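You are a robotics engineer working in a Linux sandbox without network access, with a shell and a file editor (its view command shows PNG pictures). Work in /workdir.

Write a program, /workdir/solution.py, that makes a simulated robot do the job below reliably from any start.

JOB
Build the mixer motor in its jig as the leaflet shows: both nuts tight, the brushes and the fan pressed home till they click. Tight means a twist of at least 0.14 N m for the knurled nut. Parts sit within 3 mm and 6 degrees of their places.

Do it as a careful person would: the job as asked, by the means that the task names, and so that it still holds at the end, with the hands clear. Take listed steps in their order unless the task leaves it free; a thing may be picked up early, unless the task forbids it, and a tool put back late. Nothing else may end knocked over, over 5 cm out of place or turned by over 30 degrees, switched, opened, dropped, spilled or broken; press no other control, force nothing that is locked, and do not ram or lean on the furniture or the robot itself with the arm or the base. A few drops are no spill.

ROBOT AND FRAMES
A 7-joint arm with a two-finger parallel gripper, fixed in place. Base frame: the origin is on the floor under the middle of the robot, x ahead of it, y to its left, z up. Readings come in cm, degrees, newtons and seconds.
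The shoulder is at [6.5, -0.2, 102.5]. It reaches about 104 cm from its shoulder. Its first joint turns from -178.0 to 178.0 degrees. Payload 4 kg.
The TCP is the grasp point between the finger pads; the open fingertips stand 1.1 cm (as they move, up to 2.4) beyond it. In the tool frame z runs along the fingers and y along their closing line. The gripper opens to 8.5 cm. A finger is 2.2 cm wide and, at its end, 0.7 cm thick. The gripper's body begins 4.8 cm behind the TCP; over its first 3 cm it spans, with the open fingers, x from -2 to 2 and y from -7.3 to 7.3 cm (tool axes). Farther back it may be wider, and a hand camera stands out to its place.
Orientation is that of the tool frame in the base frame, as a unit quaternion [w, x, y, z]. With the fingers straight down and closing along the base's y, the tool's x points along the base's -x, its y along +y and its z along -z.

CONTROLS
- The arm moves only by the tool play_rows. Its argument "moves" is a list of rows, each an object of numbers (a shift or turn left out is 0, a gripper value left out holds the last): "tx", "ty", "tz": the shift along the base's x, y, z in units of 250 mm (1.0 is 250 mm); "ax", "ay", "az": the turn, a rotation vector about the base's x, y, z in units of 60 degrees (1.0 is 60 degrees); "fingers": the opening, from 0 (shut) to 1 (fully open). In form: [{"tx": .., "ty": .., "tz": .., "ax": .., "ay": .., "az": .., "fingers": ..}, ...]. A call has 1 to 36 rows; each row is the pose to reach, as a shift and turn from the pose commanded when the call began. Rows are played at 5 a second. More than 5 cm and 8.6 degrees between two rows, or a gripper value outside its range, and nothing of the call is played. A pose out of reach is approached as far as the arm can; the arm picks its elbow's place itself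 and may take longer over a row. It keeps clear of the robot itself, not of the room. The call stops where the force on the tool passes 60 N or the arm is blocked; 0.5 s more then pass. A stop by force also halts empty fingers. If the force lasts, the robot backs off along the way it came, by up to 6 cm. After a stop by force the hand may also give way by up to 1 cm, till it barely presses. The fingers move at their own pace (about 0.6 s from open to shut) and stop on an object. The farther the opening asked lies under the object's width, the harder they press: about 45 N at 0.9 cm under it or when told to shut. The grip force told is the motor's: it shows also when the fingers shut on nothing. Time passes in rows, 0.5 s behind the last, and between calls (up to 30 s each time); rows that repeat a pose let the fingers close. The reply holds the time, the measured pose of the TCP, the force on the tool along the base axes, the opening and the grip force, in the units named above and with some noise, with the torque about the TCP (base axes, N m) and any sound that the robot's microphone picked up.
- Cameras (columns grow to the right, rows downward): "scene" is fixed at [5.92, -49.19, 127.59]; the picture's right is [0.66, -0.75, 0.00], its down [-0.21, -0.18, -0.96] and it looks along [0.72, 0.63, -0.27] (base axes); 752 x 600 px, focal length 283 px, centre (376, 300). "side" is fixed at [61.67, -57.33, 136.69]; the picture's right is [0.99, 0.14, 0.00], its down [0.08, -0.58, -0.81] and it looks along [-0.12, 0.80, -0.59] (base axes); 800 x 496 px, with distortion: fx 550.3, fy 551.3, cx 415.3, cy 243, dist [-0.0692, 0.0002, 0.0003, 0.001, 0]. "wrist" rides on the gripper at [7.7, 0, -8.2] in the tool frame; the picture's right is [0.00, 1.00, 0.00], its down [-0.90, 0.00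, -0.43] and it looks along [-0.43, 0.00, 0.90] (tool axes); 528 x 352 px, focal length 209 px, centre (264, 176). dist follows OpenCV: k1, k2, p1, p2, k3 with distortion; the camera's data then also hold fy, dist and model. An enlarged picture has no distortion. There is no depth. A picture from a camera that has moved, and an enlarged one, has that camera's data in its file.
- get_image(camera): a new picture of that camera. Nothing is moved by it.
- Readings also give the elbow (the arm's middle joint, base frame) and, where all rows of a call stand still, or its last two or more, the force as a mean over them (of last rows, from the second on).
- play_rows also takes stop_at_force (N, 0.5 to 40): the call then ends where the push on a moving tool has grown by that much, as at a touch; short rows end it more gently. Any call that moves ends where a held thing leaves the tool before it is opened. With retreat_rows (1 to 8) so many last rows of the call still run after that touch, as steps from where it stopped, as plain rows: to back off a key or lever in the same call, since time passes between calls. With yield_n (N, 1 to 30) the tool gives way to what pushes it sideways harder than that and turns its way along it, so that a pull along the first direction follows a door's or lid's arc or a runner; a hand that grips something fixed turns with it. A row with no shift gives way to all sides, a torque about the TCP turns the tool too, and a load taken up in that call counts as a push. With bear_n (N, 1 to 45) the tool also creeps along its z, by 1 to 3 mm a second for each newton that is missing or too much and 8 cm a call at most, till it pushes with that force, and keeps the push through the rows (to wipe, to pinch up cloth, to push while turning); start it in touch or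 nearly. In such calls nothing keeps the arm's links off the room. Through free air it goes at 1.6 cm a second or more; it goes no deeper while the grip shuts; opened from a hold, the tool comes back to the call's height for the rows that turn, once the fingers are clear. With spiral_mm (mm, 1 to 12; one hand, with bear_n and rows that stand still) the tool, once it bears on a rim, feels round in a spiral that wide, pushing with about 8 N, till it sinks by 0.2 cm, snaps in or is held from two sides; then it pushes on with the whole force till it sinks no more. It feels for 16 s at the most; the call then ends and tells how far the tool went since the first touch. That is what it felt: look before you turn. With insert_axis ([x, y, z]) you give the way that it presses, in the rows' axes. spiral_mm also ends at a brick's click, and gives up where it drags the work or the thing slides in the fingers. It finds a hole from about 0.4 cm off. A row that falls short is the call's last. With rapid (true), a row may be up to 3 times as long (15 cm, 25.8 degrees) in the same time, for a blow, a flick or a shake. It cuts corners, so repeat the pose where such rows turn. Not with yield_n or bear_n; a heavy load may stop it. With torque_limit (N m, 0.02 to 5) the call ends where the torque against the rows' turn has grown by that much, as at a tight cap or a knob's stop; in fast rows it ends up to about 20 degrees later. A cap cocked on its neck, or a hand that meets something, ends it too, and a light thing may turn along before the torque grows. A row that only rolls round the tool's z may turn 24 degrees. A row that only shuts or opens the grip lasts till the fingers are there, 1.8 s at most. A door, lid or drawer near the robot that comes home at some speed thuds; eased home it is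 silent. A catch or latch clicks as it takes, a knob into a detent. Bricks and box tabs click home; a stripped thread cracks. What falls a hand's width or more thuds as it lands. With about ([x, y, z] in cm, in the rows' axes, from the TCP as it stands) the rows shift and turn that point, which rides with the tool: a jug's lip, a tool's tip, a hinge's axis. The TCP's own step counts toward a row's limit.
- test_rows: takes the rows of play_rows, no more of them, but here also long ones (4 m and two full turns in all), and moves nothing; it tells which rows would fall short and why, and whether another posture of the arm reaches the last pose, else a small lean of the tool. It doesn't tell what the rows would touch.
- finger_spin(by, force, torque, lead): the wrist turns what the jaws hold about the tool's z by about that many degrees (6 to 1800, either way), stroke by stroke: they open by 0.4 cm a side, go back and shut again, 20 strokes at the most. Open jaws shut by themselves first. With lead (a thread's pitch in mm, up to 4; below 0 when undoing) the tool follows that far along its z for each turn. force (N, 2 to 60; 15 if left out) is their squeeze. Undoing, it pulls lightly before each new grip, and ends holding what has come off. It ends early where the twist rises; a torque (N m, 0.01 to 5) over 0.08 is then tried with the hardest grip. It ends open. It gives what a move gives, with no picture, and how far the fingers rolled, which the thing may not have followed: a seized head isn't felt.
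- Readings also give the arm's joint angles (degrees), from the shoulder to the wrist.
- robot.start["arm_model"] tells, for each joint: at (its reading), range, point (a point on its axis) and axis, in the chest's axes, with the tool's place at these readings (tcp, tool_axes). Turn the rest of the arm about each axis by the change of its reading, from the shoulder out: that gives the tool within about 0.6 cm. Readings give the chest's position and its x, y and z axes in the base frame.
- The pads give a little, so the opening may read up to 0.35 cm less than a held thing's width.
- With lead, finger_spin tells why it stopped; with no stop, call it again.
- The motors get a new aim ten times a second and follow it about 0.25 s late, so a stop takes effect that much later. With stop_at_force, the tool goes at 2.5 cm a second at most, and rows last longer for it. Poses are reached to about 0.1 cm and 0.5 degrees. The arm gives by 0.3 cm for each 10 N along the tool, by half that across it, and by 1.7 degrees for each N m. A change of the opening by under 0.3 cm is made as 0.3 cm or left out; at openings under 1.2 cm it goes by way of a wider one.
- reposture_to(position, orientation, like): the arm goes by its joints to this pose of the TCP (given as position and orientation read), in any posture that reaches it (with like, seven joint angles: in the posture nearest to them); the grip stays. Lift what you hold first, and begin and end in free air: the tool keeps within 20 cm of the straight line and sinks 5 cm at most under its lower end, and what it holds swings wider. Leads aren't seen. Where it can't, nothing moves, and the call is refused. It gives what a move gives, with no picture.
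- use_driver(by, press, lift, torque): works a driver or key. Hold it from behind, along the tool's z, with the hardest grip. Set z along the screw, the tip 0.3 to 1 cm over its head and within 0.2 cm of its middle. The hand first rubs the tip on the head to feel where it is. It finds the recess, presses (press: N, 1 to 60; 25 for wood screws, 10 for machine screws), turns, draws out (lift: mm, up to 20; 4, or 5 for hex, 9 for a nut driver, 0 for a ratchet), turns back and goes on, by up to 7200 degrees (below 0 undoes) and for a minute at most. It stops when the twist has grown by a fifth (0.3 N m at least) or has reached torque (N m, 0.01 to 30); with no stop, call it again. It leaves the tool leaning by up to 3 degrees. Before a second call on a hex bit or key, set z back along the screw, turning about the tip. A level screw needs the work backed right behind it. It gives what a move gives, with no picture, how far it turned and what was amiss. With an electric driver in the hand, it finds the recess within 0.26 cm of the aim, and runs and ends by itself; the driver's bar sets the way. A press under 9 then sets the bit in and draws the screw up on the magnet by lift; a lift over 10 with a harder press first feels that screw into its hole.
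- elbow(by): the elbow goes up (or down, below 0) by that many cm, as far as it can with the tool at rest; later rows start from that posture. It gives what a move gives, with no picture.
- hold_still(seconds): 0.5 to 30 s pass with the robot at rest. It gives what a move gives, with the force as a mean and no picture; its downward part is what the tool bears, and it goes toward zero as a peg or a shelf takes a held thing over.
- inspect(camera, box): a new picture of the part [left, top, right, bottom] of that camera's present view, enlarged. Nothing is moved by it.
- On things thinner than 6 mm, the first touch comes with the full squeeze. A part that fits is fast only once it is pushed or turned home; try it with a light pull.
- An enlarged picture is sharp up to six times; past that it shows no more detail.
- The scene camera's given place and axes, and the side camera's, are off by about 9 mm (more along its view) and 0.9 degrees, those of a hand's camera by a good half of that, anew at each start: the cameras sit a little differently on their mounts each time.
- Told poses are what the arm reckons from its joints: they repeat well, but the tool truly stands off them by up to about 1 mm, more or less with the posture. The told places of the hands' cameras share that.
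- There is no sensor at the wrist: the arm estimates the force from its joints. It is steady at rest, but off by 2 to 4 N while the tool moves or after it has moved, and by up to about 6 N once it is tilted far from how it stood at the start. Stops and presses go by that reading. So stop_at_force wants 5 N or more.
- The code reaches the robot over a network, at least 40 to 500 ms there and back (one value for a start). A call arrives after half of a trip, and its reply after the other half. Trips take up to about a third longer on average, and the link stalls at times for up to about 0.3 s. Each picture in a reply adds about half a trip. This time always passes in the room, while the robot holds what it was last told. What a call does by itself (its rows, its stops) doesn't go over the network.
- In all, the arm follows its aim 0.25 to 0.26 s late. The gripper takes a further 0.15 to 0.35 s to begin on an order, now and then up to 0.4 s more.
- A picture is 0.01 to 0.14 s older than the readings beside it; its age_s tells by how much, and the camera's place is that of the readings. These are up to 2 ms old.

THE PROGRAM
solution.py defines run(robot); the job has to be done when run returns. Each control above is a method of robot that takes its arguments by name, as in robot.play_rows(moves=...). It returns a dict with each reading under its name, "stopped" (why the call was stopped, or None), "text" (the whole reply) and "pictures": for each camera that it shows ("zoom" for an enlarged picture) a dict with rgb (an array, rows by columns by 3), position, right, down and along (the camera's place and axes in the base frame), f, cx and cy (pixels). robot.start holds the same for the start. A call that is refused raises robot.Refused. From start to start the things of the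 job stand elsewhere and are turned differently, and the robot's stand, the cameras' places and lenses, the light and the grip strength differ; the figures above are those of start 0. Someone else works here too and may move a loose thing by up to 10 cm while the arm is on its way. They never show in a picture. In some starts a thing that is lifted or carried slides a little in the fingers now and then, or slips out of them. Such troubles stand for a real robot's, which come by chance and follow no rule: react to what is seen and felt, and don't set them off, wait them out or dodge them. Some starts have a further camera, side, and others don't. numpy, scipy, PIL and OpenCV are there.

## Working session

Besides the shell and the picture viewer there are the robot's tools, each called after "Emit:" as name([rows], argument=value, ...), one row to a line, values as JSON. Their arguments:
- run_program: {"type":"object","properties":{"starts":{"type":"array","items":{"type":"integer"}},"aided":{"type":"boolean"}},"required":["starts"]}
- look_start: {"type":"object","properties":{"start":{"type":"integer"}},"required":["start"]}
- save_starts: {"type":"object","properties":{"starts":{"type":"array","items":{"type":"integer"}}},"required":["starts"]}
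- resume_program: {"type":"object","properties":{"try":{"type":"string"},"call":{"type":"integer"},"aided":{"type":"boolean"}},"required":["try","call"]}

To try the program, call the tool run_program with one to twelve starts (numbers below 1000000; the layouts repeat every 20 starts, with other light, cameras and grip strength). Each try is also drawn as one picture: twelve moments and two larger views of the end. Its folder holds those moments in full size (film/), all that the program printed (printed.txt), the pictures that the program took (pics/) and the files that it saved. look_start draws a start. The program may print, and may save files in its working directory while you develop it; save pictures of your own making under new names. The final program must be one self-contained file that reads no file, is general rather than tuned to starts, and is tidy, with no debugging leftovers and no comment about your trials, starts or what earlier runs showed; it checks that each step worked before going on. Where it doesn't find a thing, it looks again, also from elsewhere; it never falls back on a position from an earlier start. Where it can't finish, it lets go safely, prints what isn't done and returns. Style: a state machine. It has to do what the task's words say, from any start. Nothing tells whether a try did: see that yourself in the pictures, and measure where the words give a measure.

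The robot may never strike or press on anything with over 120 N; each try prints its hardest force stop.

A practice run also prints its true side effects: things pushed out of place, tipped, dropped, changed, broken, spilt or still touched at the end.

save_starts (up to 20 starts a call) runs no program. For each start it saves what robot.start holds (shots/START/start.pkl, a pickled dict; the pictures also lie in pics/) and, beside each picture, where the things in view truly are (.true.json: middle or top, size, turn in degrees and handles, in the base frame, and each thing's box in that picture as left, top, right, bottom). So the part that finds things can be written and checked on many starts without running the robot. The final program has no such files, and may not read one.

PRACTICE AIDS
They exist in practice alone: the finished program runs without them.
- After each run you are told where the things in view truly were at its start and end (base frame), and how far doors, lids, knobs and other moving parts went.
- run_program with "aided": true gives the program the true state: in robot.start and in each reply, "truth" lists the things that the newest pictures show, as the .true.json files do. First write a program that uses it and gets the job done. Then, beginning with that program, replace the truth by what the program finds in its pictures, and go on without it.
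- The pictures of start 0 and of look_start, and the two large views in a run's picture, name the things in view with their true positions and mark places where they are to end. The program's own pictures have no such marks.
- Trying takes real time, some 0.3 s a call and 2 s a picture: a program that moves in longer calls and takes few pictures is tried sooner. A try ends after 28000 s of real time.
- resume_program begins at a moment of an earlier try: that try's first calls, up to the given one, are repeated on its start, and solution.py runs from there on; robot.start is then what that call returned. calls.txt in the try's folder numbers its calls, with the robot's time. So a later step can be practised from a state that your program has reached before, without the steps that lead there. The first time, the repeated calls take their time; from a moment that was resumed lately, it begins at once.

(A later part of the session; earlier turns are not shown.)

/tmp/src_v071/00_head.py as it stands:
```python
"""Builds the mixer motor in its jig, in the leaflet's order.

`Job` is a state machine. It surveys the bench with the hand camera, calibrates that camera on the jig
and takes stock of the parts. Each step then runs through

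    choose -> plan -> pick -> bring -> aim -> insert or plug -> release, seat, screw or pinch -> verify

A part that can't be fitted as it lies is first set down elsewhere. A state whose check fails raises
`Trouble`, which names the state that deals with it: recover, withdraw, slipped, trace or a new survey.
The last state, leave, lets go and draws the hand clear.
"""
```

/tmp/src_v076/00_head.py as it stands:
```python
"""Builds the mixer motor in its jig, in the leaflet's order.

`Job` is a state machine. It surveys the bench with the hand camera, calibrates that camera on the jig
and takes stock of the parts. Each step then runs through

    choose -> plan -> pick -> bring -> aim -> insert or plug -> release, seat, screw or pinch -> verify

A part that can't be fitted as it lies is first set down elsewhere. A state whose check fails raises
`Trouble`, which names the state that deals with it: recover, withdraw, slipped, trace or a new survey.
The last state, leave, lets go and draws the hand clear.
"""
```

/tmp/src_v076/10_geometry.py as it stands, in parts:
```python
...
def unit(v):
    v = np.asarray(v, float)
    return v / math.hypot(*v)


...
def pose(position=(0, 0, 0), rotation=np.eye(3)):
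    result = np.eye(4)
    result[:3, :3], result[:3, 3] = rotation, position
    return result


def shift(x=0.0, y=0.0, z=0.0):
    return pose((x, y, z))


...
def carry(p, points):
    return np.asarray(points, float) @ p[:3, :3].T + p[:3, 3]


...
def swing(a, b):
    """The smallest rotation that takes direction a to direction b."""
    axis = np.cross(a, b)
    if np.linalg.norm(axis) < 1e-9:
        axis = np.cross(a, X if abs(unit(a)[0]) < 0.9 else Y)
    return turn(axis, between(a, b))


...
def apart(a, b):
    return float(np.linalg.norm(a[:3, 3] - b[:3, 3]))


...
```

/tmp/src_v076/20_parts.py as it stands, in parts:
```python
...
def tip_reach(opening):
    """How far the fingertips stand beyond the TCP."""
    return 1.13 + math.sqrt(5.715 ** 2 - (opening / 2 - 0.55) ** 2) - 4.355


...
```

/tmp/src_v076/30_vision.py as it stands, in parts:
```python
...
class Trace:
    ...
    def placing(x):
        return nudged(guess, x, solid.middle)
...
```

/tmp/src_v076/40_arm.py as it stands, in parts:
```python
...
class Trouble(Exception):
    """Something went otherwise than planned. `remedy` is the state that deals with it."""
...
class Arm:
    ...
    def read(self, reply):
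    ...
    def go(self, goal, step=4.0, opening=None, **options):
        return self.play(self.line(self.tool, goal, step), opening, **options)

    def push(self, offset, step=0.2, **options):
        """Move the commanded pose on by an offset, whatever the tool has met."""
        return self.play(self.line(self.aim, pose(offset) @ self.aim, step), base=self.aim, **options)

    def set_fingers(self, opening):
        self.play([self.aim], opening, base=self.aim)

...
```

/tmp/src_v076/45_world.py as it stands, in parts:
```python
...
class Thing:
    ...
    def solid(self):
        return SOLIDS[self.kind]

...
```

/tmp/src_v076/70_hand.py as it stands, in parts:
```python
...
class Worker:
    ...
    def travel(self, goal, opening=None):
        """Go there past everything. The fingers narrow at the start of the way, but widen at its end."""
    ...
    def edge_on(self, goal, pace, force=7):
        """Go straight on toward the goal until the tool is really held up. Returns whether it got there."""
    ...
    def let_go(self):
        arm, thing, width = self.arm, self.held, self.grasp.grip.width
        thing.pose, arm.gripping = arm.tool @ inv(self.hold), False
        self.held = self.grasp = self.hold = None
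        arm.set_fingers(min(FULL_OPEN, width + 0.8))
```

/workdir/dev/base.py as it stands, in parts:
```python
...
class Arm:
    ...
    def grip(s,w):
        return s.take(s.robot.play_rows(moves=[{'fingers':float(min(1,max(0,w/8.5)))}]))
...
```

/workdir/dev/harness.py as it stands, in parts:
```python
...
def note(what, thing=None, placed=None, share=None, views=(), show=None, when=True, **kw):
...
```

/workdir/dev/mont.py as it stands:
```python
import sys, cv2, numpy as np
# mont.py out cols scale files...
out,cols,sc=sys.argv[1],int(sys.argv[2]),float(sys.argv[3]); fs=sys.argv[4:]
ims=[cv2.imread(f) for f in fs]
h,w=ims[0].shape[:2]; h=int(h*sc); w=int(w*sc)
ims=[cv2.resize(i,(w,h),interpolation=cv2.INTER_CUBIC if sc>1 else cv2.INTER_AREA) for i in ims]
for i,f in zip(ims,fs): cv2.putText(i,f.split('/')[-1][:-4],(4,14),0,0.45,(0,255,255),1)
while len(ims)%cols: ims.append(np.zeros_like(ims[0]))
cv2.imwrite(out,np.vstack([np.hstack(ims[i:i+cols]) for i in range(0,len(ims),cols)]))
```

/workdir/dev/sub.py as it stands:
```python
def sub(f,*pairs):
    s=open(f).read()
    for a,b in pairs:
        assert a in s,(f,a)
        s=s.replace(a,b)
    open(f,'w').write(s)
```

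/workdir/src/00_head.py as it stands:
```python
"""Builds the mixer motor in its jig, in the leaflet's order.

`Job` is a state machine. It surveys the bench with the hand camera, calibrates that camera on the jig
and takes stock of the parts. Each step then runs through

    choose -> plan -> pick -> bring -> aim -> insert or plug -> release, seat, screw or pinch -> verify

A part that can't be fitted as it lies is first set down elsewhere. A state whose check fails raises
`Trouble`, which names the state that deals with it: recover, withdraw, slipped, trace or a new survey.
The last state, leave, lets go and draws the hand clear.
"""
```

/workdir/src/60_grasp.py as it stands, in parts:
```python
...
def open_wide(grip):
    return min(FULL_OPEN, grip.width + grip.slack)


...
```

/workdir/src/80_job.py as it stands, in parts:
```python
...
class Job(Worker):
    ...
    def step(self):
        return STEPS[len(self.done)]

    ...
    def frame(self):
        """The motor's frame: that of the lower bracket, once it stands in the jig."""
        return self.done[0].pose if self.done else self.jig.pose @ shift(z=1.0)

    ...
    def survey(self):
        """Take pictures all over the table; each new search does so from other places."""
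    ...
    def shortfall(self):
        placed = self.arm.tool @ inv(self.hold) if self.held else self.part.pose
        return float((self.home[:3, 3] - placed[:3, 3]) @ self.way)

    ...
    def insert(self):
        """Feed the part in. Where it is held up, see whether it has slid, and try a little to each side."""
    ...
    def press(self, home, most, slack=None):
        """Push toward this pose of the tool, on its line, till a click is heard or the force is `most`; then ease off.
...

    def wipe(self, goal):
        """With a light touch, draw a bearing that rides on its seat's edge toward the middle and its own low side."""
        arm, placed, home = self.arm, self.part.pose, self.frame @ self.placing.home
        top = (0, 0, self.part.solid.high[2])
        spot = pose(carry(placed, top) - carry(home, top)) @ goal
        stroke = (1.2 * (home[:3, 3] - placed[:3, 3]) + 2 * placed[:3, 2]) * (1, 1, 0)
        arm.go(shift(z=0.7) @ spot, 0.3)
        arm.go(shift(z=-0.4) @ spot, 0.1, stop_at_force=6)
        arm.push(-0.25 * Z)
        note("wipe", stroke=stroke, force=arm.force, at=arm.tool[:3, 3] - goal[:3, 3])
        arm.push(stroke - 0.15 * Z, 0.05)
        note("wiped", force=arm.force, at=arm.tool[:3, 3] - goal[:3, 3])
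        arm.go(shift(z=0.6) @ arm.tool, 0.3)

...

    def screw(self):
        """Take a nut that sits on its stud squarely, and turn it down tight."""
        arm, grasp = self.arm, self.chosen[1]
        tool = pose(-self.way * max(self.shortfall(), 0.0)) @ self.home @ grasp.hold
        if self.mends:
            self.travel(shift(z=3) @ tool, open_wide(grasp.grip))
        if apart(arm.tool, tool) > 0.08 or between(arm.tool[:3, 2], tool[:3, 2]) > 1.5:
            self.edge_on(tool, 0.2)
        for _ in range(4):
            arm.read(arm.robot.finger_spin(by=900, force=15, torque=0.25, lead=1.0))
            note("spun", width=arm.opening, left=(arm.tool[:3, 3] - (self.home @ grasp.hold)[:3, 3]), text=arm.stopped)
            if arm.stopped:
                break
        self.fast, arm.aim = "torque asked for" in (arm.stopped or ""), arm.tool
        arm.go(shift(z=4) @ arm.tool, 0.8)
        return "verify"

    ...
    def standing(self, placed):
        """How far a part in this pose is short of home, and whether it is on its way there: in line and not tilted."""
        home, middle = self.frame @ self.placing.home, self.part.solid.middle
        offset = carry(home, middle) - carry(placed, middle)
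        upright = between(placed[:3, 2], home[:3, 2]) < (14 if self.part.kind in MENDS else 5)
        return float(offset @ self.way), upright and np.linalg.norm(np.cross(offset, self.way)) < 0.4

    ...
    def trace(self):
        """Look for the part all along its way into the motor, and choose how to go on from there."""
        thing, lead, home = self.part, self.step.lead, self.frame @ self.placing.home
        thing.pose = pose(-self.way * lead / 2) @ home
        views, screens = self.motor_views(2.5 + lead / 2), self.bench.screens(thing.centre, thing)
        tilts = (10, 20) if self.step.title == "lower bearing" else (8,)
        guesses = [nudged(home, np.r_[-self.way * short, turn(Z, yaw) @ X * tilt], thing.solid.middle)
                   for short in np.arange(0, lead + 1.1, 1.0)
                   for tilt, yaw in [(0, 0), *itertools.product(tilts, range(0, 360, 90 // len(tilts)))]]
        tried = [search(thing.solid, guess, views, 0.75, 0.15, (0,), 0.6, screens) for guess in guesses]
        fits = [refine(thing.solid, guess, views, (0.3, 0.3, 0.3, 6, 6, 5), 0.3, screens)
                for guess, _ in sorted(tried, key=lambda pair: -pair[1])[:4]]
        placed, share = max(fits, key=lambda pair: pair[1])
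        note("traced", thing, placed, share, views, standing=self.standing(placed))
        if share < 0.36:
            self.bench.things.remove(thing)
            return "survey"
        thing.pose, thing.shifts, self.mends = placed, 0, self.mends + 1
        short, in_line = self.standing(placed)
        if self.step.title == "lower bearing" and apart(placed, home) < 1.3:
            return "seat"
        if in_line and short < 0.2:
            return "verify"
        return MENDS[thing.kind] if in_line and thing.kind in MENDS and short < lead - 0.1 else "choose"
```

```bash
cd /workdir && cat runs/078_*/log.txt runs/079_*/log.txt | sed 's/ sound=.*//' | grep -v "anchor\|push\|==" | cut -c1-150; f=$(ls runs/078_*/n*traced.jpg | head -1); g=$(ls runs/079_*/n*traced.jpg | head -2);  python dev/mont.py /tmp/m1.png 1 1 $f $g
```

```text
[257] traced bearing share 0.72 at [39.03 39.02 75.26] moved [0.1  0.11 0.02] rot [11.06 -8.8  -5.42] standing=[0.22 0.  ]
[261] wipe stroke=[-0.51 -0.57  0.  ] force=[ 0.5 -0.3  8.2] at=[0.08 0.14 0.44]
[262] wiped force=[2.1 0.9 7.8] at=[-0.35 -0.38  0.25]
[279] seated aside=0.65 left=0.51
[294] seated aside=-0.65 left=0.16
[329] seated aside=0 left=0.29
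[331] TROUBLE in seat: the lower bearing does not go home 
[336] traced bearing share 0.71 at [39.03 39.01 75.26] moved [0.09 0.09 0.01] rot [ 9.85 -9.94  4.24] standing=[0.21 1.  ]
[340] wipe stroke=[-0.51 -0.54  0.  ] force=[-0.7 -1.4  9.4] at=[0.07 0.11 0.43]
[341] wiped force=[0.6 0.4 6.8] at=[-0.47 -0.47  0.22]
[357] seated aside=0.65 left=0.52
[373] seated aside=-0.65 left=0.17
[385] STOP play_rows stopped in row 2: the force on the tool passed its limit at 60 N (the readings are from after the stop); the commanded pose is no
[386] seated aside=0 left=0.34
[388] TROUBLE in seat: the lower bearing does not go home 
[393] traced bearing share 0.71 at [39.02 39.01 75.25] moved [0.08 0.09 0.01] rot [  9.34 -10.12   5.39] standing=[0.21 1.  ]
[397] wipe stroke=[-0.5  -0.52  0.  ] force=[ 0.  -1.4  8.2] at=[0.01 0.02 0.41]
[398] wiped force=[1.1 1.4 9.3] at=[-0.43 -0.33  0.26]
[413] seated aside=0.65 left=0.50
[428] seated aside=-0.65 left=0.17
[475] seated aside=0 left=0.23
[477] TROUBLE in seat: the lower bearing does not go home 
[482] traced bearing share 0.76 at [38.97 38.93 75.42] moved [0.04 0.01 0.17] rot [  8.5  -10.     2.94] standing=[0.37 1.  ]
[486] wipe stroke=[-0.46 -0.38  0.  ] force=[-0.1 -0.5  9.1] at=[-0.07  0.01  0.4 ]
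[487] wiped force=[1.7 1.1 7.4] at=[-0.4  -0.28  0.3 ]
[506] seated aside=0.65 left=0.08
[521] seated aside=-0.65 left=0.10
[552] seated aside=0 left=0.07
[558] verified bearing share 0.58 at [38.95 38.92 75.09] moved [0.02 0.01 0.05] rot [-0.02  0.89  0.  ] local=[-0.01 -0.01  1.75] tilt=0.86
[208] traced bearing share 0.34 at [35.13 49.37 74.43] moved [-0.01  0.02 -0.82] rot [8.13 1.27 0.05] standing=[-0.62  1.  ]
[265] stock arma99.0 uppe99.0 bear99.0 missing []
[269] located bearing share 0.58 at [46.61 38.89 73.75] moved [ 0.08 -0.11 -0.2 ] rot [-0.   -0.   -3.02] flat=True
[269] grasp kind=bearing staging=False pitch=35 hold=[-0.42 -0.45  2.84] polar=[ 43.77  55.64  76.24  -0.   -35.     0.  ]
[271] pre-grasp bearing share 0.67 at [46.68 38.87 73.75] moved [ 0.07 -0.02 -0.01] rot [ 0.   -0.02  0.  ] 
[273] closed width=2.20 want=2.20 force=[0.2 0.  0.6] err=[0.02 0.01 0.02]
[274] in hand bearing share 0.75 at [46.64 38.86 73.72] moved [-0.04 -0.   -0.03] rot [ 0.    0.06 -0.02] by=0.02 slid=[-0.01  0.   -0.01] turn=[-0.02
[276] in hand bearing share 0.74 at [46.64 38.84 77.77] moved [-0.04  0.    4.02] rot [-0.15  0.22 -0.01] by=0.01 slid=[ 0.01 -0.    0.01] turn=[-0.01
[276] placing cost=0.54 drop=0.27 polar=[ 59.6   56.76  77.57  -8.73 -34.24 -14.18]
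[276] convey costs=[ 154.07  428.14  138.3   286.65  905.06 1112.95] stop=[ 43.6   65.    79.35  -8.73 -34.24 -14.18]
[278] STOP play_rows stopped in row 7: the held thing left the tool; the commanded pose is now the measured one
[278] HEARD ['heard: thud']
[278] LOST width=1.22 asked=1.20 at=[53.05 44.82 93.13] text=stopped in row 7: the held thing left the tool; the commanded pose is now the measured on
[278] TROUBLE in bring: the part slipped out of the fingers 
[330] stock arma99.0 bear99.0 missing []
[335] located bearing share 0.59 at [53.52 45.28 72.35] moved [-0.02  0.09 -0.2 ] rot [-0. -0.  0.] flat=True
[335] grasp kind=bearing staging=False pitch=35 hold=[-0.45 -0.42  2.84] polar=[ 43.63  65.04  74.84  -0.   -35.     0.  ]
[337] pre-grasp bearing share 0.71 at [53.55 45.32 72.34] moved [ 0.03  0.03 -0.01] rot [-0.   -0.02  0.  ] 
[339] closed width=2.20 want=2.20 force=[ 0.3 -1.5  0.9] err=[ 0.02  0.02 -0.01]
[340] in hand bearing share 0.76 at [53.53 45.3  72.37] moved [-0.02 -0.01  0.03] rot [ 0.06  0.03 -0.06] by=0.01 slid=[-0.01  0.01 -0.01] turn=[-0.01
[342] hand fit shares=[0.69 0.71 0.71]
[342] in hand bearing share 0.69 at [53.47 45.36 76.34] moved [-0.07  0.05  4.  ] rot [-0.12  0.22 -0.05] by=0.01 slid=[ 0.01 -0.01  0.  ] turn=[-0.02
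[342] placing cost=0.55 drop=0.27 polar=[ 59.58  56.75  77.53  -8.34 -34.2  -14.29]
[342] convey costs=[282.5  420.86 134.45 211.58 583.17 748.6 ] stop=[ 43.58  65.    79.3   -8.34 -34.2  -14.29]
[345] in hand bearing share 0.73 at [35.02 49.4  76.59] moved [-18.5    4.06   0.25] rot [0.25 0.34 1.72] by=0.02 slid=[-0.02  0.   -0.01] turn=[-0.01
[351] aimed gap=0.20 off=[-0.02 -0.01 -0.01]
[352] in hand bearing share 0.75 at [35.19 49.46 75.63] moved [ 0.18  0.07 -0.94] rot [ 0.19 -0.49 -0.44] by=0.02 slid=[-0.02  0.   -0.  ] turn=[-0.  
[354] inserted short=0.41 force=[ 0.6 -0.5  0.7] off=[-0.03 -0.02  0.41]
[394] seated aside=0 left=0.03
[400] verified bearing share 0.76 at [35.15 49.37 75.02] moved [ 0.02  0.02 -0.04] rot [ 0.43 -0.48  0.  ] local=[0.   0.03 1.66] tilt=0.65
```

View /tmp/m1.png

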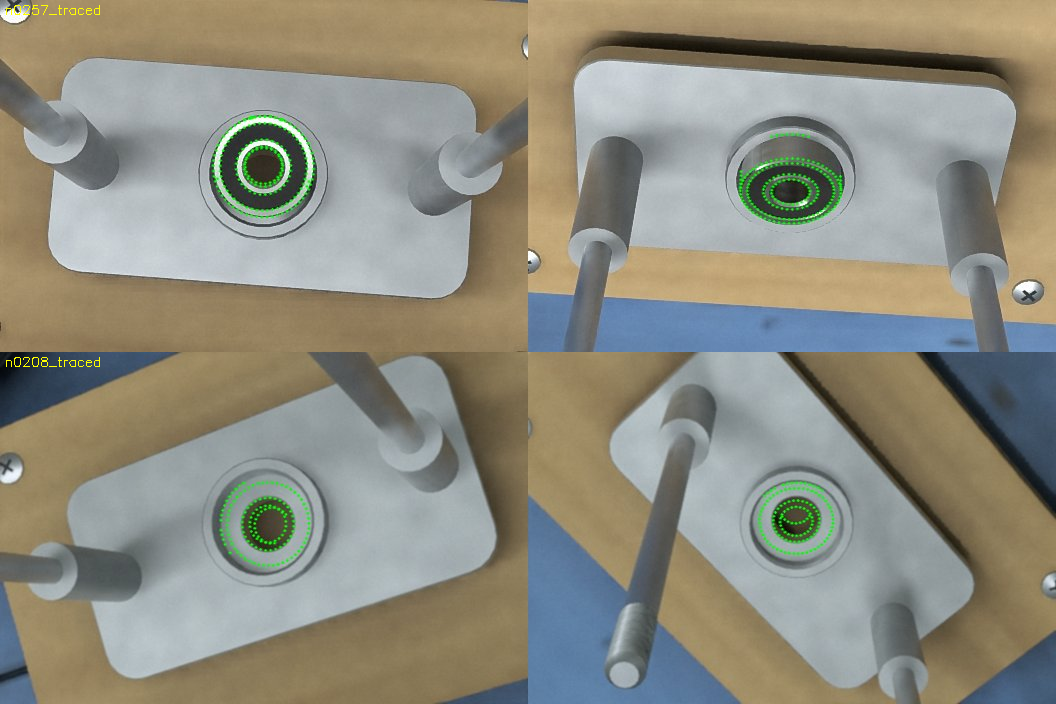

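```bash
cd /workdir && cat > /tmp/e2.py <<'E'
import sys,re; sys.path.insert(0,'dev')
from sub import sub
s=open('src/80_job.py').read()
a=s.index('    def wipe(self, goal):'); b=s.index('    def screw(self):')
s=s[:a]+'''    def fingertips(self, rotation, opening):
        """The pose of the tool, turned so, with the lowest edge of its fingertips on top of the part at home."""
        edge, top = -1.1 if rotation[2, 0] > 0.2 else 0, carry(self.home, (0, 0, self.part.solid.high[2]))
        return pose(top - rotation @ (edge, 0, tip_reach(opening)), rotation)

    def centre(self):
        """Move a bearing that rides on its seat's edge to the middle: a squeeze between the studs, a shove across."""
        arm, thing, grasp = self.arm, self.part, self.chosen[1]
        tool, home = self.home @ grasp.hold, self.frame @ self.placing.home
        across = unit(tool[:3, 0] * (1, 1, 0))
        foot, top = ((carry(thing.pose, (0, 0, z)) - home[:3, 3]) @ across for z in (-0.5, thing.solid.high[2]))
        around = pose(0.42 * Z + min(top, 0.3) * across) @ tool
        self.travel(shift(z=3) @ around, open_wide(grasp.grip))
        self.edge_on(around, 0.2)
        arm.set_fingers(grasp.grip.width - 0.2)
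        note("squeezed", width=arm.opening, force=arm.force, at=arm.tool[:3, 3] - around[:3, 3], foot=foot, top=top)
        arm.set_fingers(grasp.grip.width + 0.8)
        arm.go(shift(z=1.5) @ arm.tool, 0.4)
        arm.set_fingers(0.5)
        side = across * math.copysign(1, foot)
        rim = pose(top * across + 1.45 * side) @ self.fingertips(swing(tool[:3, 2], across - Z) @ tool[:3, :3], 0.5)
        arm.go(pose(1.5 * Z - side) @ rim, 0.4)
        if self.edge_on(shift(z=1.0) @ rim, 0.2):
            arm.go(shift(z=-0.15) @ rim, 0.1, stop_at_force=5)
            note("hooked", force=arm.force, at=arm.tool[:3, 3] - rim[:3, 3])
            arm.push(-side * (0.6 + abs(foot)), 0.06, stop_at_force=15)
            note("shoved", force=arm.force, at=arm.tool[:3, 3] - rim[:3, 3])
        arm.go(shift(z=1.2) @ arm.tool, 0.3)
        return "seat"

    def seat(self):
        """Press a bearing, or a fan that has not clicked, home with the fingertips; a cocked bearing at its rim too."""
        arm, thing, short = self.arm, self.part, max(self.shortfall(), 0.0)
        lower = self.step.title == "lower bearing"
        opening = 1.1 if self.step.title == "upper bearing" else 0.5
        goal = self.fingertips((self.home @ self.chosen[1].hold)[:3, :3], opening)
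        if self.mends:
            self.travel(shift(z=short + 3) @ goal, opening)
        else:
            arm.go(shift(z=1.3) @ arm.tool, 0.4)
            arm.set_fingers(opening)
        for aside in (0,) if not lower else (0.65, -0.65, 0) if self.mends else (0, 0.65, -0.65, 0):
            spot = pose(unit(goal[:3, 0] * (1, 1, 0)) * aside) @ goal
            arm.go(shift(z=short + 0.5) @ spot, 0.3)
            arm.go(shift(z=short + 0.3) @ spot, 0.1)
            arm.go(shift(z=-0.2) @ spot, 0.1, stop_at_force=6)
            slack = 0.07 if thing.kind == "bearing" and not aside else None
            left = self.press(spot, 46 if not lower else 40 if self.mends else 36, slack)
            note("seated", aside=aside, left=left)
            if left < 0.08 and not aside:
                break
            arm.go(shift(z=0.6) @ arm.tool, 0.3)
        arm.go(shift(z=4) @ arm.tool, 0.8)
        if thing.kind == "bearing" and left > 0.16:
            raise Trouble(f"the {self.step.title} does not go home", "trace")
        return "verify"

'''+s[b:]
open('src/80_job.py','w').write(s)
sub('src/80_job.py',
('''apart(placed, home) < 1.3:
            return "seat"''','''apart(placed, home) < 1.3:
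            return "centre"'''),
('''        placed, share = max(fits, key=lambda pair: pair[1])
        note("traced"''','''        fits = [(placed, share) for placed, share in fits if self.standing(placed)[0] > -0.3]
        placed, share = max(fits, key=lambda pair: pair[1], default=(home, 0))
        note("traced"'''))
sub('src/00_head.py',('recover, withdraw, slipped, trace or a new survey.','recover, withdraw, slipped, trace, centre or a new survey.'))
E
python /tmp/e2.py && cat > /tmp/h2.py <<'E'
def hook(job, state):
    if state == 'verify': return 'trace'
    arm = job.arm
    off = job.frame[:3, :3] @ np.array(OFF)
    arm.go(pose(off) @ job.goal(0), 0.2); arm.go(pose(off) @ job.goal(0), 0.2)
    job.let_go(); arm.go(shift(z=4) @ arm.tool, 0.8)
    return 'trace'
OFF = (0.3, 0.45, 0.8)
E
./mk.sh "077_start405/s0252_1_verify.pkl 077_start403/s0163_1_insert.pkl" 1 "" /tmp/h2.py
```

```text
(no output)
```

Emit:
resume_program(try="077_start405", call=252)

```text
start 405: the program ran to its end; ended at 870 s after 336 calls; force stops 0; side effects: none; picture: runs/080_start405/film.png
truly, at the start (base frame, cm): lower bracket middle [41.2, 60.5, 80.3], turned 128.0 degrees; sealed bearing middle [50.1, 28.8, 73.7], turned -54.0 degrees; mixer armature middle [25.2, 64.6, 73.8], turned -149.0 degrees; air baffle middle [30.4, 52.4, 72.8], turned 67.0 degrees; field coil middle [22.7, 40.9, 75.6], turned 92.0 degrees; upper bracket middle [58.4, 34.6, 73.7], turned -72.0 degrees; sealed bearing middle [53.6, 23.9, 73.7], turned -54.0 degrees; spacer sleeve middle [69.1, 35.5, 74.1], turned -17.0 degrees; spacer sleeve middle [59.3, 6.3, 74.1], turned 33.0 degrees; knurled nut middle [59.9, 11.6, 72.8], turned -49.0 degrees; carbon brush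 middle [69.3, 30.8, 72.7], turned -53.0 degrees; knurled nut middle [60.5, 44.1, 72.8], turned 42.0 degrees; carbon brush middle [70.2, 20.6, 72.7], turned -33.0 degrees; cooling fan middle [43.0, 47.6, 72.8], turned -117.0 degrees; parts board middle [50.8, 21.9, 73.0], turned -54.0 degrees
truly, at the end (base frame, cm): lower bracket middle [38.7, 38.8, 81.3], turned 135.0 degrees; sealed bearing middle [38.7, 38.8, 75.1], turned -47.0 degrees; mixer armature middle [25.2, 64.6, 73.8], turned -149.0 degrees; air baffle middle [30.4, 52.4, 72.8], turned 67.0 degrees; field coil middle [22.7, 40.9, 75.6], turned 92.0 degrees; upper bracket middle [58.4, 34.6, 73.7], turned -72.0 degrees; sealed bearing middle [53.6, 23.9, 73.7], turned -54.0 degrees; spacer sleeve middle [69.1, 35.5, 74.1], turned -17.0 degrees; spacer sleeve middle [59.3, 6.3, 74.1], turned 33.0 degrees; knurled nut middle [59.9, 11.6, 72.8], turned -49.0 degrees; carbon brush middle [69.3, 30.8, 72.7], turned -53.0 degrees; knurled nut middle [60.5, 44.1, 72.8], turned 42.0 degrees; carbon brush middle [70.2, 20.6, 72.7], turned -33.0 degrees; cooling fan middle [43.0, 47.6, 72.8], turned -117.0 degrees; parts board middle [50.8, 21.9, 73.0], turned -54.0 degrees; leaflet middle [69.0, 58.0, 85.3], turned -46.0 degrees
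done 2 choose the lower bearing does not go home
```

Emit:
resume_program(try="077_start403", call=163)

```text
start 403: the program ran to its end; ended at 579 s after 233 calls; force stops 0; side effects: none; picture: runs/081_start403/film.png
truly, at the start (base frame, cm): lower bracket middle [20.1, 60.5, 80.3], turned -160.0 degrees; sealed bearing middle [46.5, 38.8, 73.7], turned -45.0 degrees; mixer armature middle [37.5, 59.9, 73.8], turned 75.0 degrees; air baffle middle [5.9, 68.6, 72.8], turned -45.0 degrees; field coil middle [43.4, 67.3, 75.6], turned 142.0 degrees; upper bracket middle [42.4, 52.0, 73.7], turned -149.0 degrees; sealed bearing middle [50.8, 34.5, 73.7], turned -45.0 degrees; spacer sleeve middle [19.5, 50.3, 74.1], turned -149.0 degrees; spacer sleeve middle [33.4, 36.5, 74.1], turned -144.0 degrees; knurled nut middle [24.2, 49.5, 72.8], turned -159.0 degrees; carbon brush middle [59.4, 37.2, 72.7], turned -50.0 degrees; knurled nut middle [62.6, 46.0, 72.8], turned -173.0 degrees; carbon brush middle [66.2, 43.6, 72.7], turned -30.0 degrees; cooling fan middle [56.3, 18.0, 72.8], turned -105.0 degrees; drilled block middle [18.2, 74.8, 73.2], turned -45.0 degrees
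truly, at the end (base frame, cm): lower bracket middle [35.2, 49.4, 81.3], turned 135.0 degrees; sealed bearing middle [35.2, 49.4, 75.1], turned -67.0 degrees; mixer armature middle [37.5, 59.9, 73.8], turned 75.0 degrees; air baffle middle [5.9, 68.6, 72.8], turned -45.0 degrees; field coil middle [43.4, 67.3, 75.6], turned 142.0 degrees; upper bracket middle [68.0, 22.5, 73.7], turned -150.0 degrees; sealed bearing middle [50.8, 34.5, 73.7], turned -45.0 degrees; spacer sleeve middle [19.5, 50.3, 74.1], turned -149.0 degrees; spacer sleeve middle [33.4, 36.5, 74.1], turned -144.0 degrees; knurled nut middle [24.2, 49.5, 72.8], turned -159.0 degrees; carbon brush middle [59.4, 37.2, 72.7], turned -50.0 degrees; knurled nut middle [62.6, 46.0, 72.8], turned -173.0 degrees; carbon brush middle [66.2, 43.6, 72.7], turned -30.0 degrees; cooling fan middle [56.3, 18.0, 72.8], turned -105.0 degrees; parts board middle [48.3, 32.1, 73.0], turned -45.0 degrees; leaflet middle [58.1, 73.5, 85.3], turned -44.0 degrees
done 2 choose the lower bearing does not go home
```

```bash
cd /workdir && cat runs/080_*/log.txt runs/081_*/log.txt | sed 's/ sound=.*//' | grep -v "anchor\|push\|==" | cut -c1-170 | head -70
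```

```text
[257] traced bearing share 0.71 at [39.03 39.02 75.26] moved [0.1  0.11 0.01] rot [11.04 -8.94 -4.53] standing=[0.21 0.  ]
[260] squeezed width=2.21 force=[ 1.  -0.2  5.1] at=[0.02 0.07 0.13] foot=0.35 top=0.06
[266] hooked force=[2.6 1.4 4.5] at=[0.01 0.09 0.01]
[267] shoved force=[9.5 7.4 6.7] at=[-0.31 -0.19  0.39]
[282] seated aside=0.65 left=0.49
[295] seated aside=-0.65 left=0.17
[330] seated aside=0 left=0.33
[332] TROUBLE in seat: the lower bearing does not go home 
[337] traced bearing share 0.70 at [39.03 39.02 75.26] moved [0.09 0.1  0.01] rot [10.28 -9.47  4.88] standing=[0.21 1.  ]
[340] squeezed width=2.21 force=[ 1.3 -0.2  5. ] at=[0.02 0.03 0.07] foot=0.34 top=0.05
[346] hooked force=[0.6 0.8 5. ] at=[0.04 0.04 0.03]
[347] shoved force=[6.9 6.6 6.1] at=[-0.24 -0.22  0.38]
[362] seated aside=0.65 left=0.50
[375] seated aside=-0.65 left=0.18
[407] seated aside=0 left=0.35
[409] TROUBLE in seat: the lower bearing does not go home 
[414] traced bearing share 0.73 at [39.02 39.01 75.26] moved [0.08 0.1  0.02] rot [11.11 -9.61 -5.29] standing=[0.22 0.  ]
[417] squeezed width=2.21 force=[ 0.8 -0.1  5.4] at=[ 0.01 -0.01  0.1 ] foot=0.34 top=0.04
[423] hooked force=[3.7 2.2 5.4] at=[ 0.03  0.04 -0.  ]
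[424] shoved force=[11.   8.   7.5] at=[-0.2  -0.14  0.22]
[440] seated aside=0.65 left=0.52
[453] seated aside=-0.65 left=0.17
[499] seated aside=0 left=0.21
[501] TROUBLE in seat: the lower bearing does not go home 
[506] traced bearing share 0.76 at [38.95 38.9  75.38] moved [ 0.02 -0.01  0.14] rot [  3.73 -10.     2.88] standing=[0.34 1.  ]
[509] squeezed width=2.21 force=[0.4 1.8 4.7] at=[-0.01  0.02  0.06] foot=0.15 top=-0.06
[515] hooked force=[1.5 1.3 4.7] at=[ 0.04  0.02 -0.07]
[516] shoved force=[7.2 6.4 7.1] at=[-0.16 -0.1   0.13]
[533] seated aside=0.65 left=0.14
[546] seated aside=-0.65 left=0.12
[581] seated aside=0 left=0.10
[588] verified bearing share 0.77 at [38.96 38.94 75.02] moved [ 0.03  0.02 -0.03] rot [ 0.52 -0.38  0.  ] local=[-0.   -0.04  1.67] tilt=0.67
[172] traced bearing share 0.83 at [35.31 49.36 75.36] moved [0.18 0.01 0.11] rot [  1.58 -16.29  -1.75] standing=[0.31 0.  ]
[175] squeezed width=2.16 force=[ 0.4 -1.8  0. ] at=[ 0.01 -0.    0.04] foot=0.32 top=0.06
[181] hooked force=[0.8 0.1 4.8] at=[0.07 0.09 0.11]
[182] shoved force=[6.3 6.1 4.5] at=[-0.15 -0.18  0.29]
[200] seated aside=0.65 left=0.37
[215] seated aside=-0.65 left=0.05
[249] seated aside=0 left=0.24
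[251] TROUBLE in seat: the lower bearing does not go home 
[256] traced bearing share 0.79 at [35.2  49.43 75.3 ] moved [0.07 0.08 0.05] rot [11.5  -8.27  1.99] standing=[0.25 0.  ]
[259] squeezed width=2.16 force=[ 0.4 -1.5  1.2] at=[-0.01  0.01 -0.  ] foot=0.31 top=0.02
[265] hooked force=[0.  0.8 5. ] at=[0.03 0.09 0.01]
[266] shoved force=[4.9 6.4 5. ] at=[-0.23 -0.17  0.28]
[283] seated aside=0.65 left=0.35
[297] seated aside=-0.65 left=0.06
[330] seated aside=0 left=0.20
[332] TROUBLE in seat: the lower bearing does not go home 
[337] traced bearing share 0.78 at [35.17 49.39 75.24] moved [ 0.04  0.04 -0.01] rot [ 8.05 -8.35  3.9 ] standing=[0.19 1.  ]
[340] squeezed width=2.16 force=[ 0.6 -0.3  1.3] at=[-0.01  0.02  0.01] foot=0.23 top=-0.02
[346] hooked force=[-0.3 -0.6  2.5] at=[ 0.02  0.07 -0.04]
[347] shoved force=[5.2 5.6 3.9] at=[-0.2  -0.14  0.17]
[364] seated aside=0.65 left=-0.02
[379] seated aside=-0.65 left=-0.01
[390] seated aside=0 left=0.01
[396] verified bearing share 0.77 at [35.16 49.36 75.01] moved [ 0.03  0.01 -0.04] rot [ 0.5  -0.46  0.  ] local=[0.01 0.03 1.66] tilt=0.69
```

```bash
cd /workdir && python - <<'E'
import sys; sys.path.insert(0,'dev')
from sub import sub
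sub('src/80_job.py',('arm.push(-side * (0.6 + abs(foot)), 0.06, stop_at_force=15)','arm.push(-(side + 0.6 * Z) * (1.5 + abs(foot)), 0.06, stop_at_force=36)'))
E
sed -i 's/OFF = (0.3, 0.45, 0.8)/OFF = (-0.2, -0.5, 0.8)/' /tmp/h2.py; ./mk.sh "077_start405/s0252_1_verify.pkl 077_start403/s0163_1_insert.pkl" 1 "" /tmp/h2.py
```

```text
(no output)
```

Emit:
resume_program(try="077_start405", call=252)

```text
start 405: the program ran to its end; ended at 515 s after 85 calls; force stops 0; side effects: none; picture: runs/082_start405/film.png
truly, at the start (base frame, cm): lower bracket middle [41.2, 60.5, 80.3], turned 128.0 degrees; sealed bearing middle [50.1, 28.8, 73.7], turned -54.0 degrees; mixer armature middle [25.2, 64.6, 73.8], turned -149.0 degrees; air baffle middle [30.4, 52.4, 72.8], turned 67.0 degrees; field coil middle [22.7, 40.9, 75.6], turned 92.0 degrees; upper bracket middle [58.4, 34.6, 73.7], turned -72.0 degrees; sealed bearing middle [53.6, 23.9, 73.7], turned -54.0 degrees; spacer sleeve middle [69.1, 35.5, 74.1], turned -17.0 degrees; spacer sleeve middle [59.3, 6.3, 74.1], turned 33.0 degrees; knurled nut middle [59.9, 11.6, 72.8], turned -49.0 degrees; carbon brush middle [69.3, 30.8, 72.7], turned -53.0 degrees; knurled nut middle [60.5, 44.1, 72.8], turned 42.0 degrees; carbon brush middle [70.2, 20.6, 72.7], turned -33.0 degrees; cooling fan middle [43.0, 47.6, 72.8], turned -117.0 degrees; parts board middle [50.8, 21.9, 73.0], turned -54.0 degrees
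truly, at the end (base frame, cm): lower bracket middle [38.7, 38.8, 81.3], turned 135.0 degrees; sealed bearing middle [38.7, 38.8, 75.1], turned -40.0 degrees; mixer armature middle [25.2, 64.6, 73.8], turned -149.0 degrees; air baffle middle [30.4, 52.4, 72.8], turned 67.0 degrees; field coil middle [22.7, 40.9, 75.6], turned 92.0 degrees; upper bracket middle [58.4, 34.6, 73.7], turned -72.0 degrees; sealed bearing middle [53.6, 23.9, 73.7], turned -54.0 degrees; spacer sleeve middle [69.1, 35.5, 74.1], turned -17.0 degrees; spacer sleeve middle [59.3, 6.3, 74.1], turned 33.0 degrees; knurled nut middle [59.9, 11.6, 72.8], turned -49.0 degrees; carbon brush middle [69.3, 30.8, 72.7], turned -53.0 degrees; knurled nut middle [60.5, 44.1, 72.8], turned 42.0 degrees; carbon brush middle [70.2, 20.6, 72.7], turned -33.0 degrees; cooling fan middle [43.0, 47.6, 72.8], turned -117.0 degrees; parts board middle [50.8, 21.9, 73.0], turned -54.0 degrees; leaflet middle [69.0, 58.0, 85.3], turned -46.0 degrees
done 2 choose None
```

Emit:
resume_program(try="077_start403", call=163)

```text
start 403: the program ran to its end; ended at 511 s after 183 calls; force stops 0; side effects: none; picture: runs/083_start403/film.png
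truly, at the start (base frame, cm): lower bracket middle [20.1, 60.5, 80.3], turned -160.0 degrees; sealed bearing middle [46.5, 38.8, 73.7], turned -45.0 degrees; mixer armature middle [37.5, 59.9, 73.8], turned 75.0 degrees; air baffle middle [5.9, 68.6, 72.8], turned -45.0 degrees; field coil middle [43.4, 67.3, 75.6], turned 142.0 degrees; upper bracket middle [42.4, 52.0, 73.7], turned -149.0 degrees; sealed bearing middle [50.8, 34.5, 73.7], turned -45.0 degrees; spacer sleeve middle [19.5, 50.3, 74.1], turned -149.0 degrees; spacer sleeve middle [33.4, 36.5, 74.1], turned -144.0 degrees; knurled nut middle [24.2, 49.5, 72.8], turned -159.0 degrees; carbon brush middle [59.4, 37.2, 72.7], turned -50.0 degrees; knurled nut middle [62.6, 46.0, 72.8], turned -173.0 degrees; carbon brush middle [66.2, 43.6, 72.7], turned -30.0 degrees; cooling fan middle [56.3, 18.0, 72.8], turned -105.0 degrees; drilled block middle [18.2, 74.8, 73.2], turned -45.0 degrees
truly, at the end (base frame, cm): lower bracket middle [35.2, 49.3, 81.3], turned 135.0 degrees; sealed bearing middle [34.9, 49.1, 75.5], turned -31.0 degrees; mixer armature middle [37.5, 59.9, 73.8], turned 75.0 degrees; air baffle middle [5.9, 68.6, 72.8], turned -45.0 degrees; field coil middle [43.4, 67.3, 75.6], turned 142.0 degrees; upper bracket middle [68.0, 22.5, 73.7], turned -150.0 degrees; sealed bearing middle [50.8, 34.5, 73.7], turned -45.0 degrees; spacer sleeve middle [19.5, 50.3, 74.1], turned -149.0 degrees; spacer sleeve middle [33.4, 36.5, 74.1], turned -144.0 degrees; knurled nut middle [24.2, 49.5, 72.8], turned -159.0 degrees; carbon brush middle [59.4, 37.2, 72.7], turned -50.0 degrees; knurled nut middle [62.6, 46.0, 72.8], turned -173.0 degrees; carbon brush middle [66.2, 43.6, 72.7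], turned -30.0 degrees; cooling fan middle [56.3, 18.0, 72.8], turned -105.0 degrees; parts board middle [48.3, 32.1, 73.0], turned -45.0 degrees; leaflet middle [58.1, 73.5, 85.3], turned -44.0 degrees
done 2 choose the lower bearing is not fast
```

```bash
cd /workdir && cat runs/082_*/log.txt runs/083_*/log.txt | sed 's/ sound=.*//' | grep -v "anchor\|push\|==" | cut -c1-170 | head -70
```

```text
[257] traced bearing share 0.70 at [39.03 39.03 75.26] moved [0.1  0.11 0.01] rot [10.5  -9.29  4.51] standing=[0.21 0.  ]
[260] squeezed width=2.21 force=[1.6 0.1 3.4] at=[0.05 0.02 0.07] foot=0.35 top=0.06
[266] hooked force=[2.2 1.4 7.5] at=[0.03 0.09 0.01]
[267] shoved force=[16.6 17.  13.6] at=[-0.22 -0.07 -0.19]
[282] seated aside=0.65 left=0.11
[297] seated aside=-0.65 left=0.09
[330] seated aside=0 left=0.10
[337] verified bearing share 0.78 at [38.9  38.92 75.02] moved [-0.03 -0.   -0.02] rot [ 0.7  -0.22  0.  ] local=[0.02 0.02 1.68] tilt=0.75
[172] traced bearing share 0.63 at [34.81 49.24 75.38] moved [-0.32 -0.11  0.13] rot [-7.56 21.77 -2.7 ] standing=[0.33 0.  ]
[175] squeezed width=2.20 force=[-1.   0.1  0.3] at=[-0.08  0.03  0.05] foot=-0.60 top=-0.19
[181] hooked force=[-0.7 -1.8  3.8] at=[-0.    0.01  0.09]
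[182] shoved force=[-3.5 -3.   3.9] at=[-0.29  0.36  0.1 ]
[195] seated aside=0.65 left=-0.61
[214] seated aside=-0.65 left=0.35
[227] seated aside=0 left=0.05
[233] verified bearing share 0.33 at [35.12 49.37 75.2 ] moved [-0.01  0.02  0.15] rot [ 2.22 -1.69 -0.  ] local=[-0.02  0.02  1.85] tilt=2.81
[233] TROUBLE in verify: the lower bearing is not fast 
[250] seated aside=0.65 left=-0.48
[266] seated aside=-0.65 left=0.40
[285] seated aside=0 left=0.06
[291] verified bearing share 0.37 at [35.1  49.38 75.2 ] moved [-0.03  0.03  0.14] rot [ 2.5 -3.7  0. ] local=[-0.04  0.03  1.84] tilt=4.48
[291] TROUBLE in verify: the lower bearing is not fast 
[308] seated aside=0.65 left=-0.47
[325] seated aside=-0.65 left=0.35
[340] seated aside=0 left=0.06
[346] verified bearing share 0.32 at [35.16 49.42 74.96] moved [ 0.02  0.07 -0.1 ] rot [-0.06  1.02  0.  ] local=[-0.03  0.06  1.6 ] tilt=1.01
```

```bash
cd /workdir && grep -n "STOP\|JOINTS" runs/083_*/log.txt | cut -c1-250 | head; sed -n 178,184p runs/083_*/calls.txt; sed -n 1,22p runs/083_*/calls.txt | tail -8; python dev/mont.py /tmp/m1.png 1 0.8 runs/083_*/n0172_traced.jpg runs/083_*/n0233_verified.jpg
```

```text
178 294.1 s play_rows
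179 295.0 s play_rows
180 296.8 s play_rows
181 299.7 s play_rows
182 305.6 s play_rows
183 307.2 s play_rows
184 308.6 s play_rows
15 18.3 s inspect
16 20.1 s play_rows
17 20.1 s inspect
18 21.9 s play_rows
19 22.0 s inspect
20 24.4 s play_rows
21 24.5 s inspect
22 26.3 s play_rows
```

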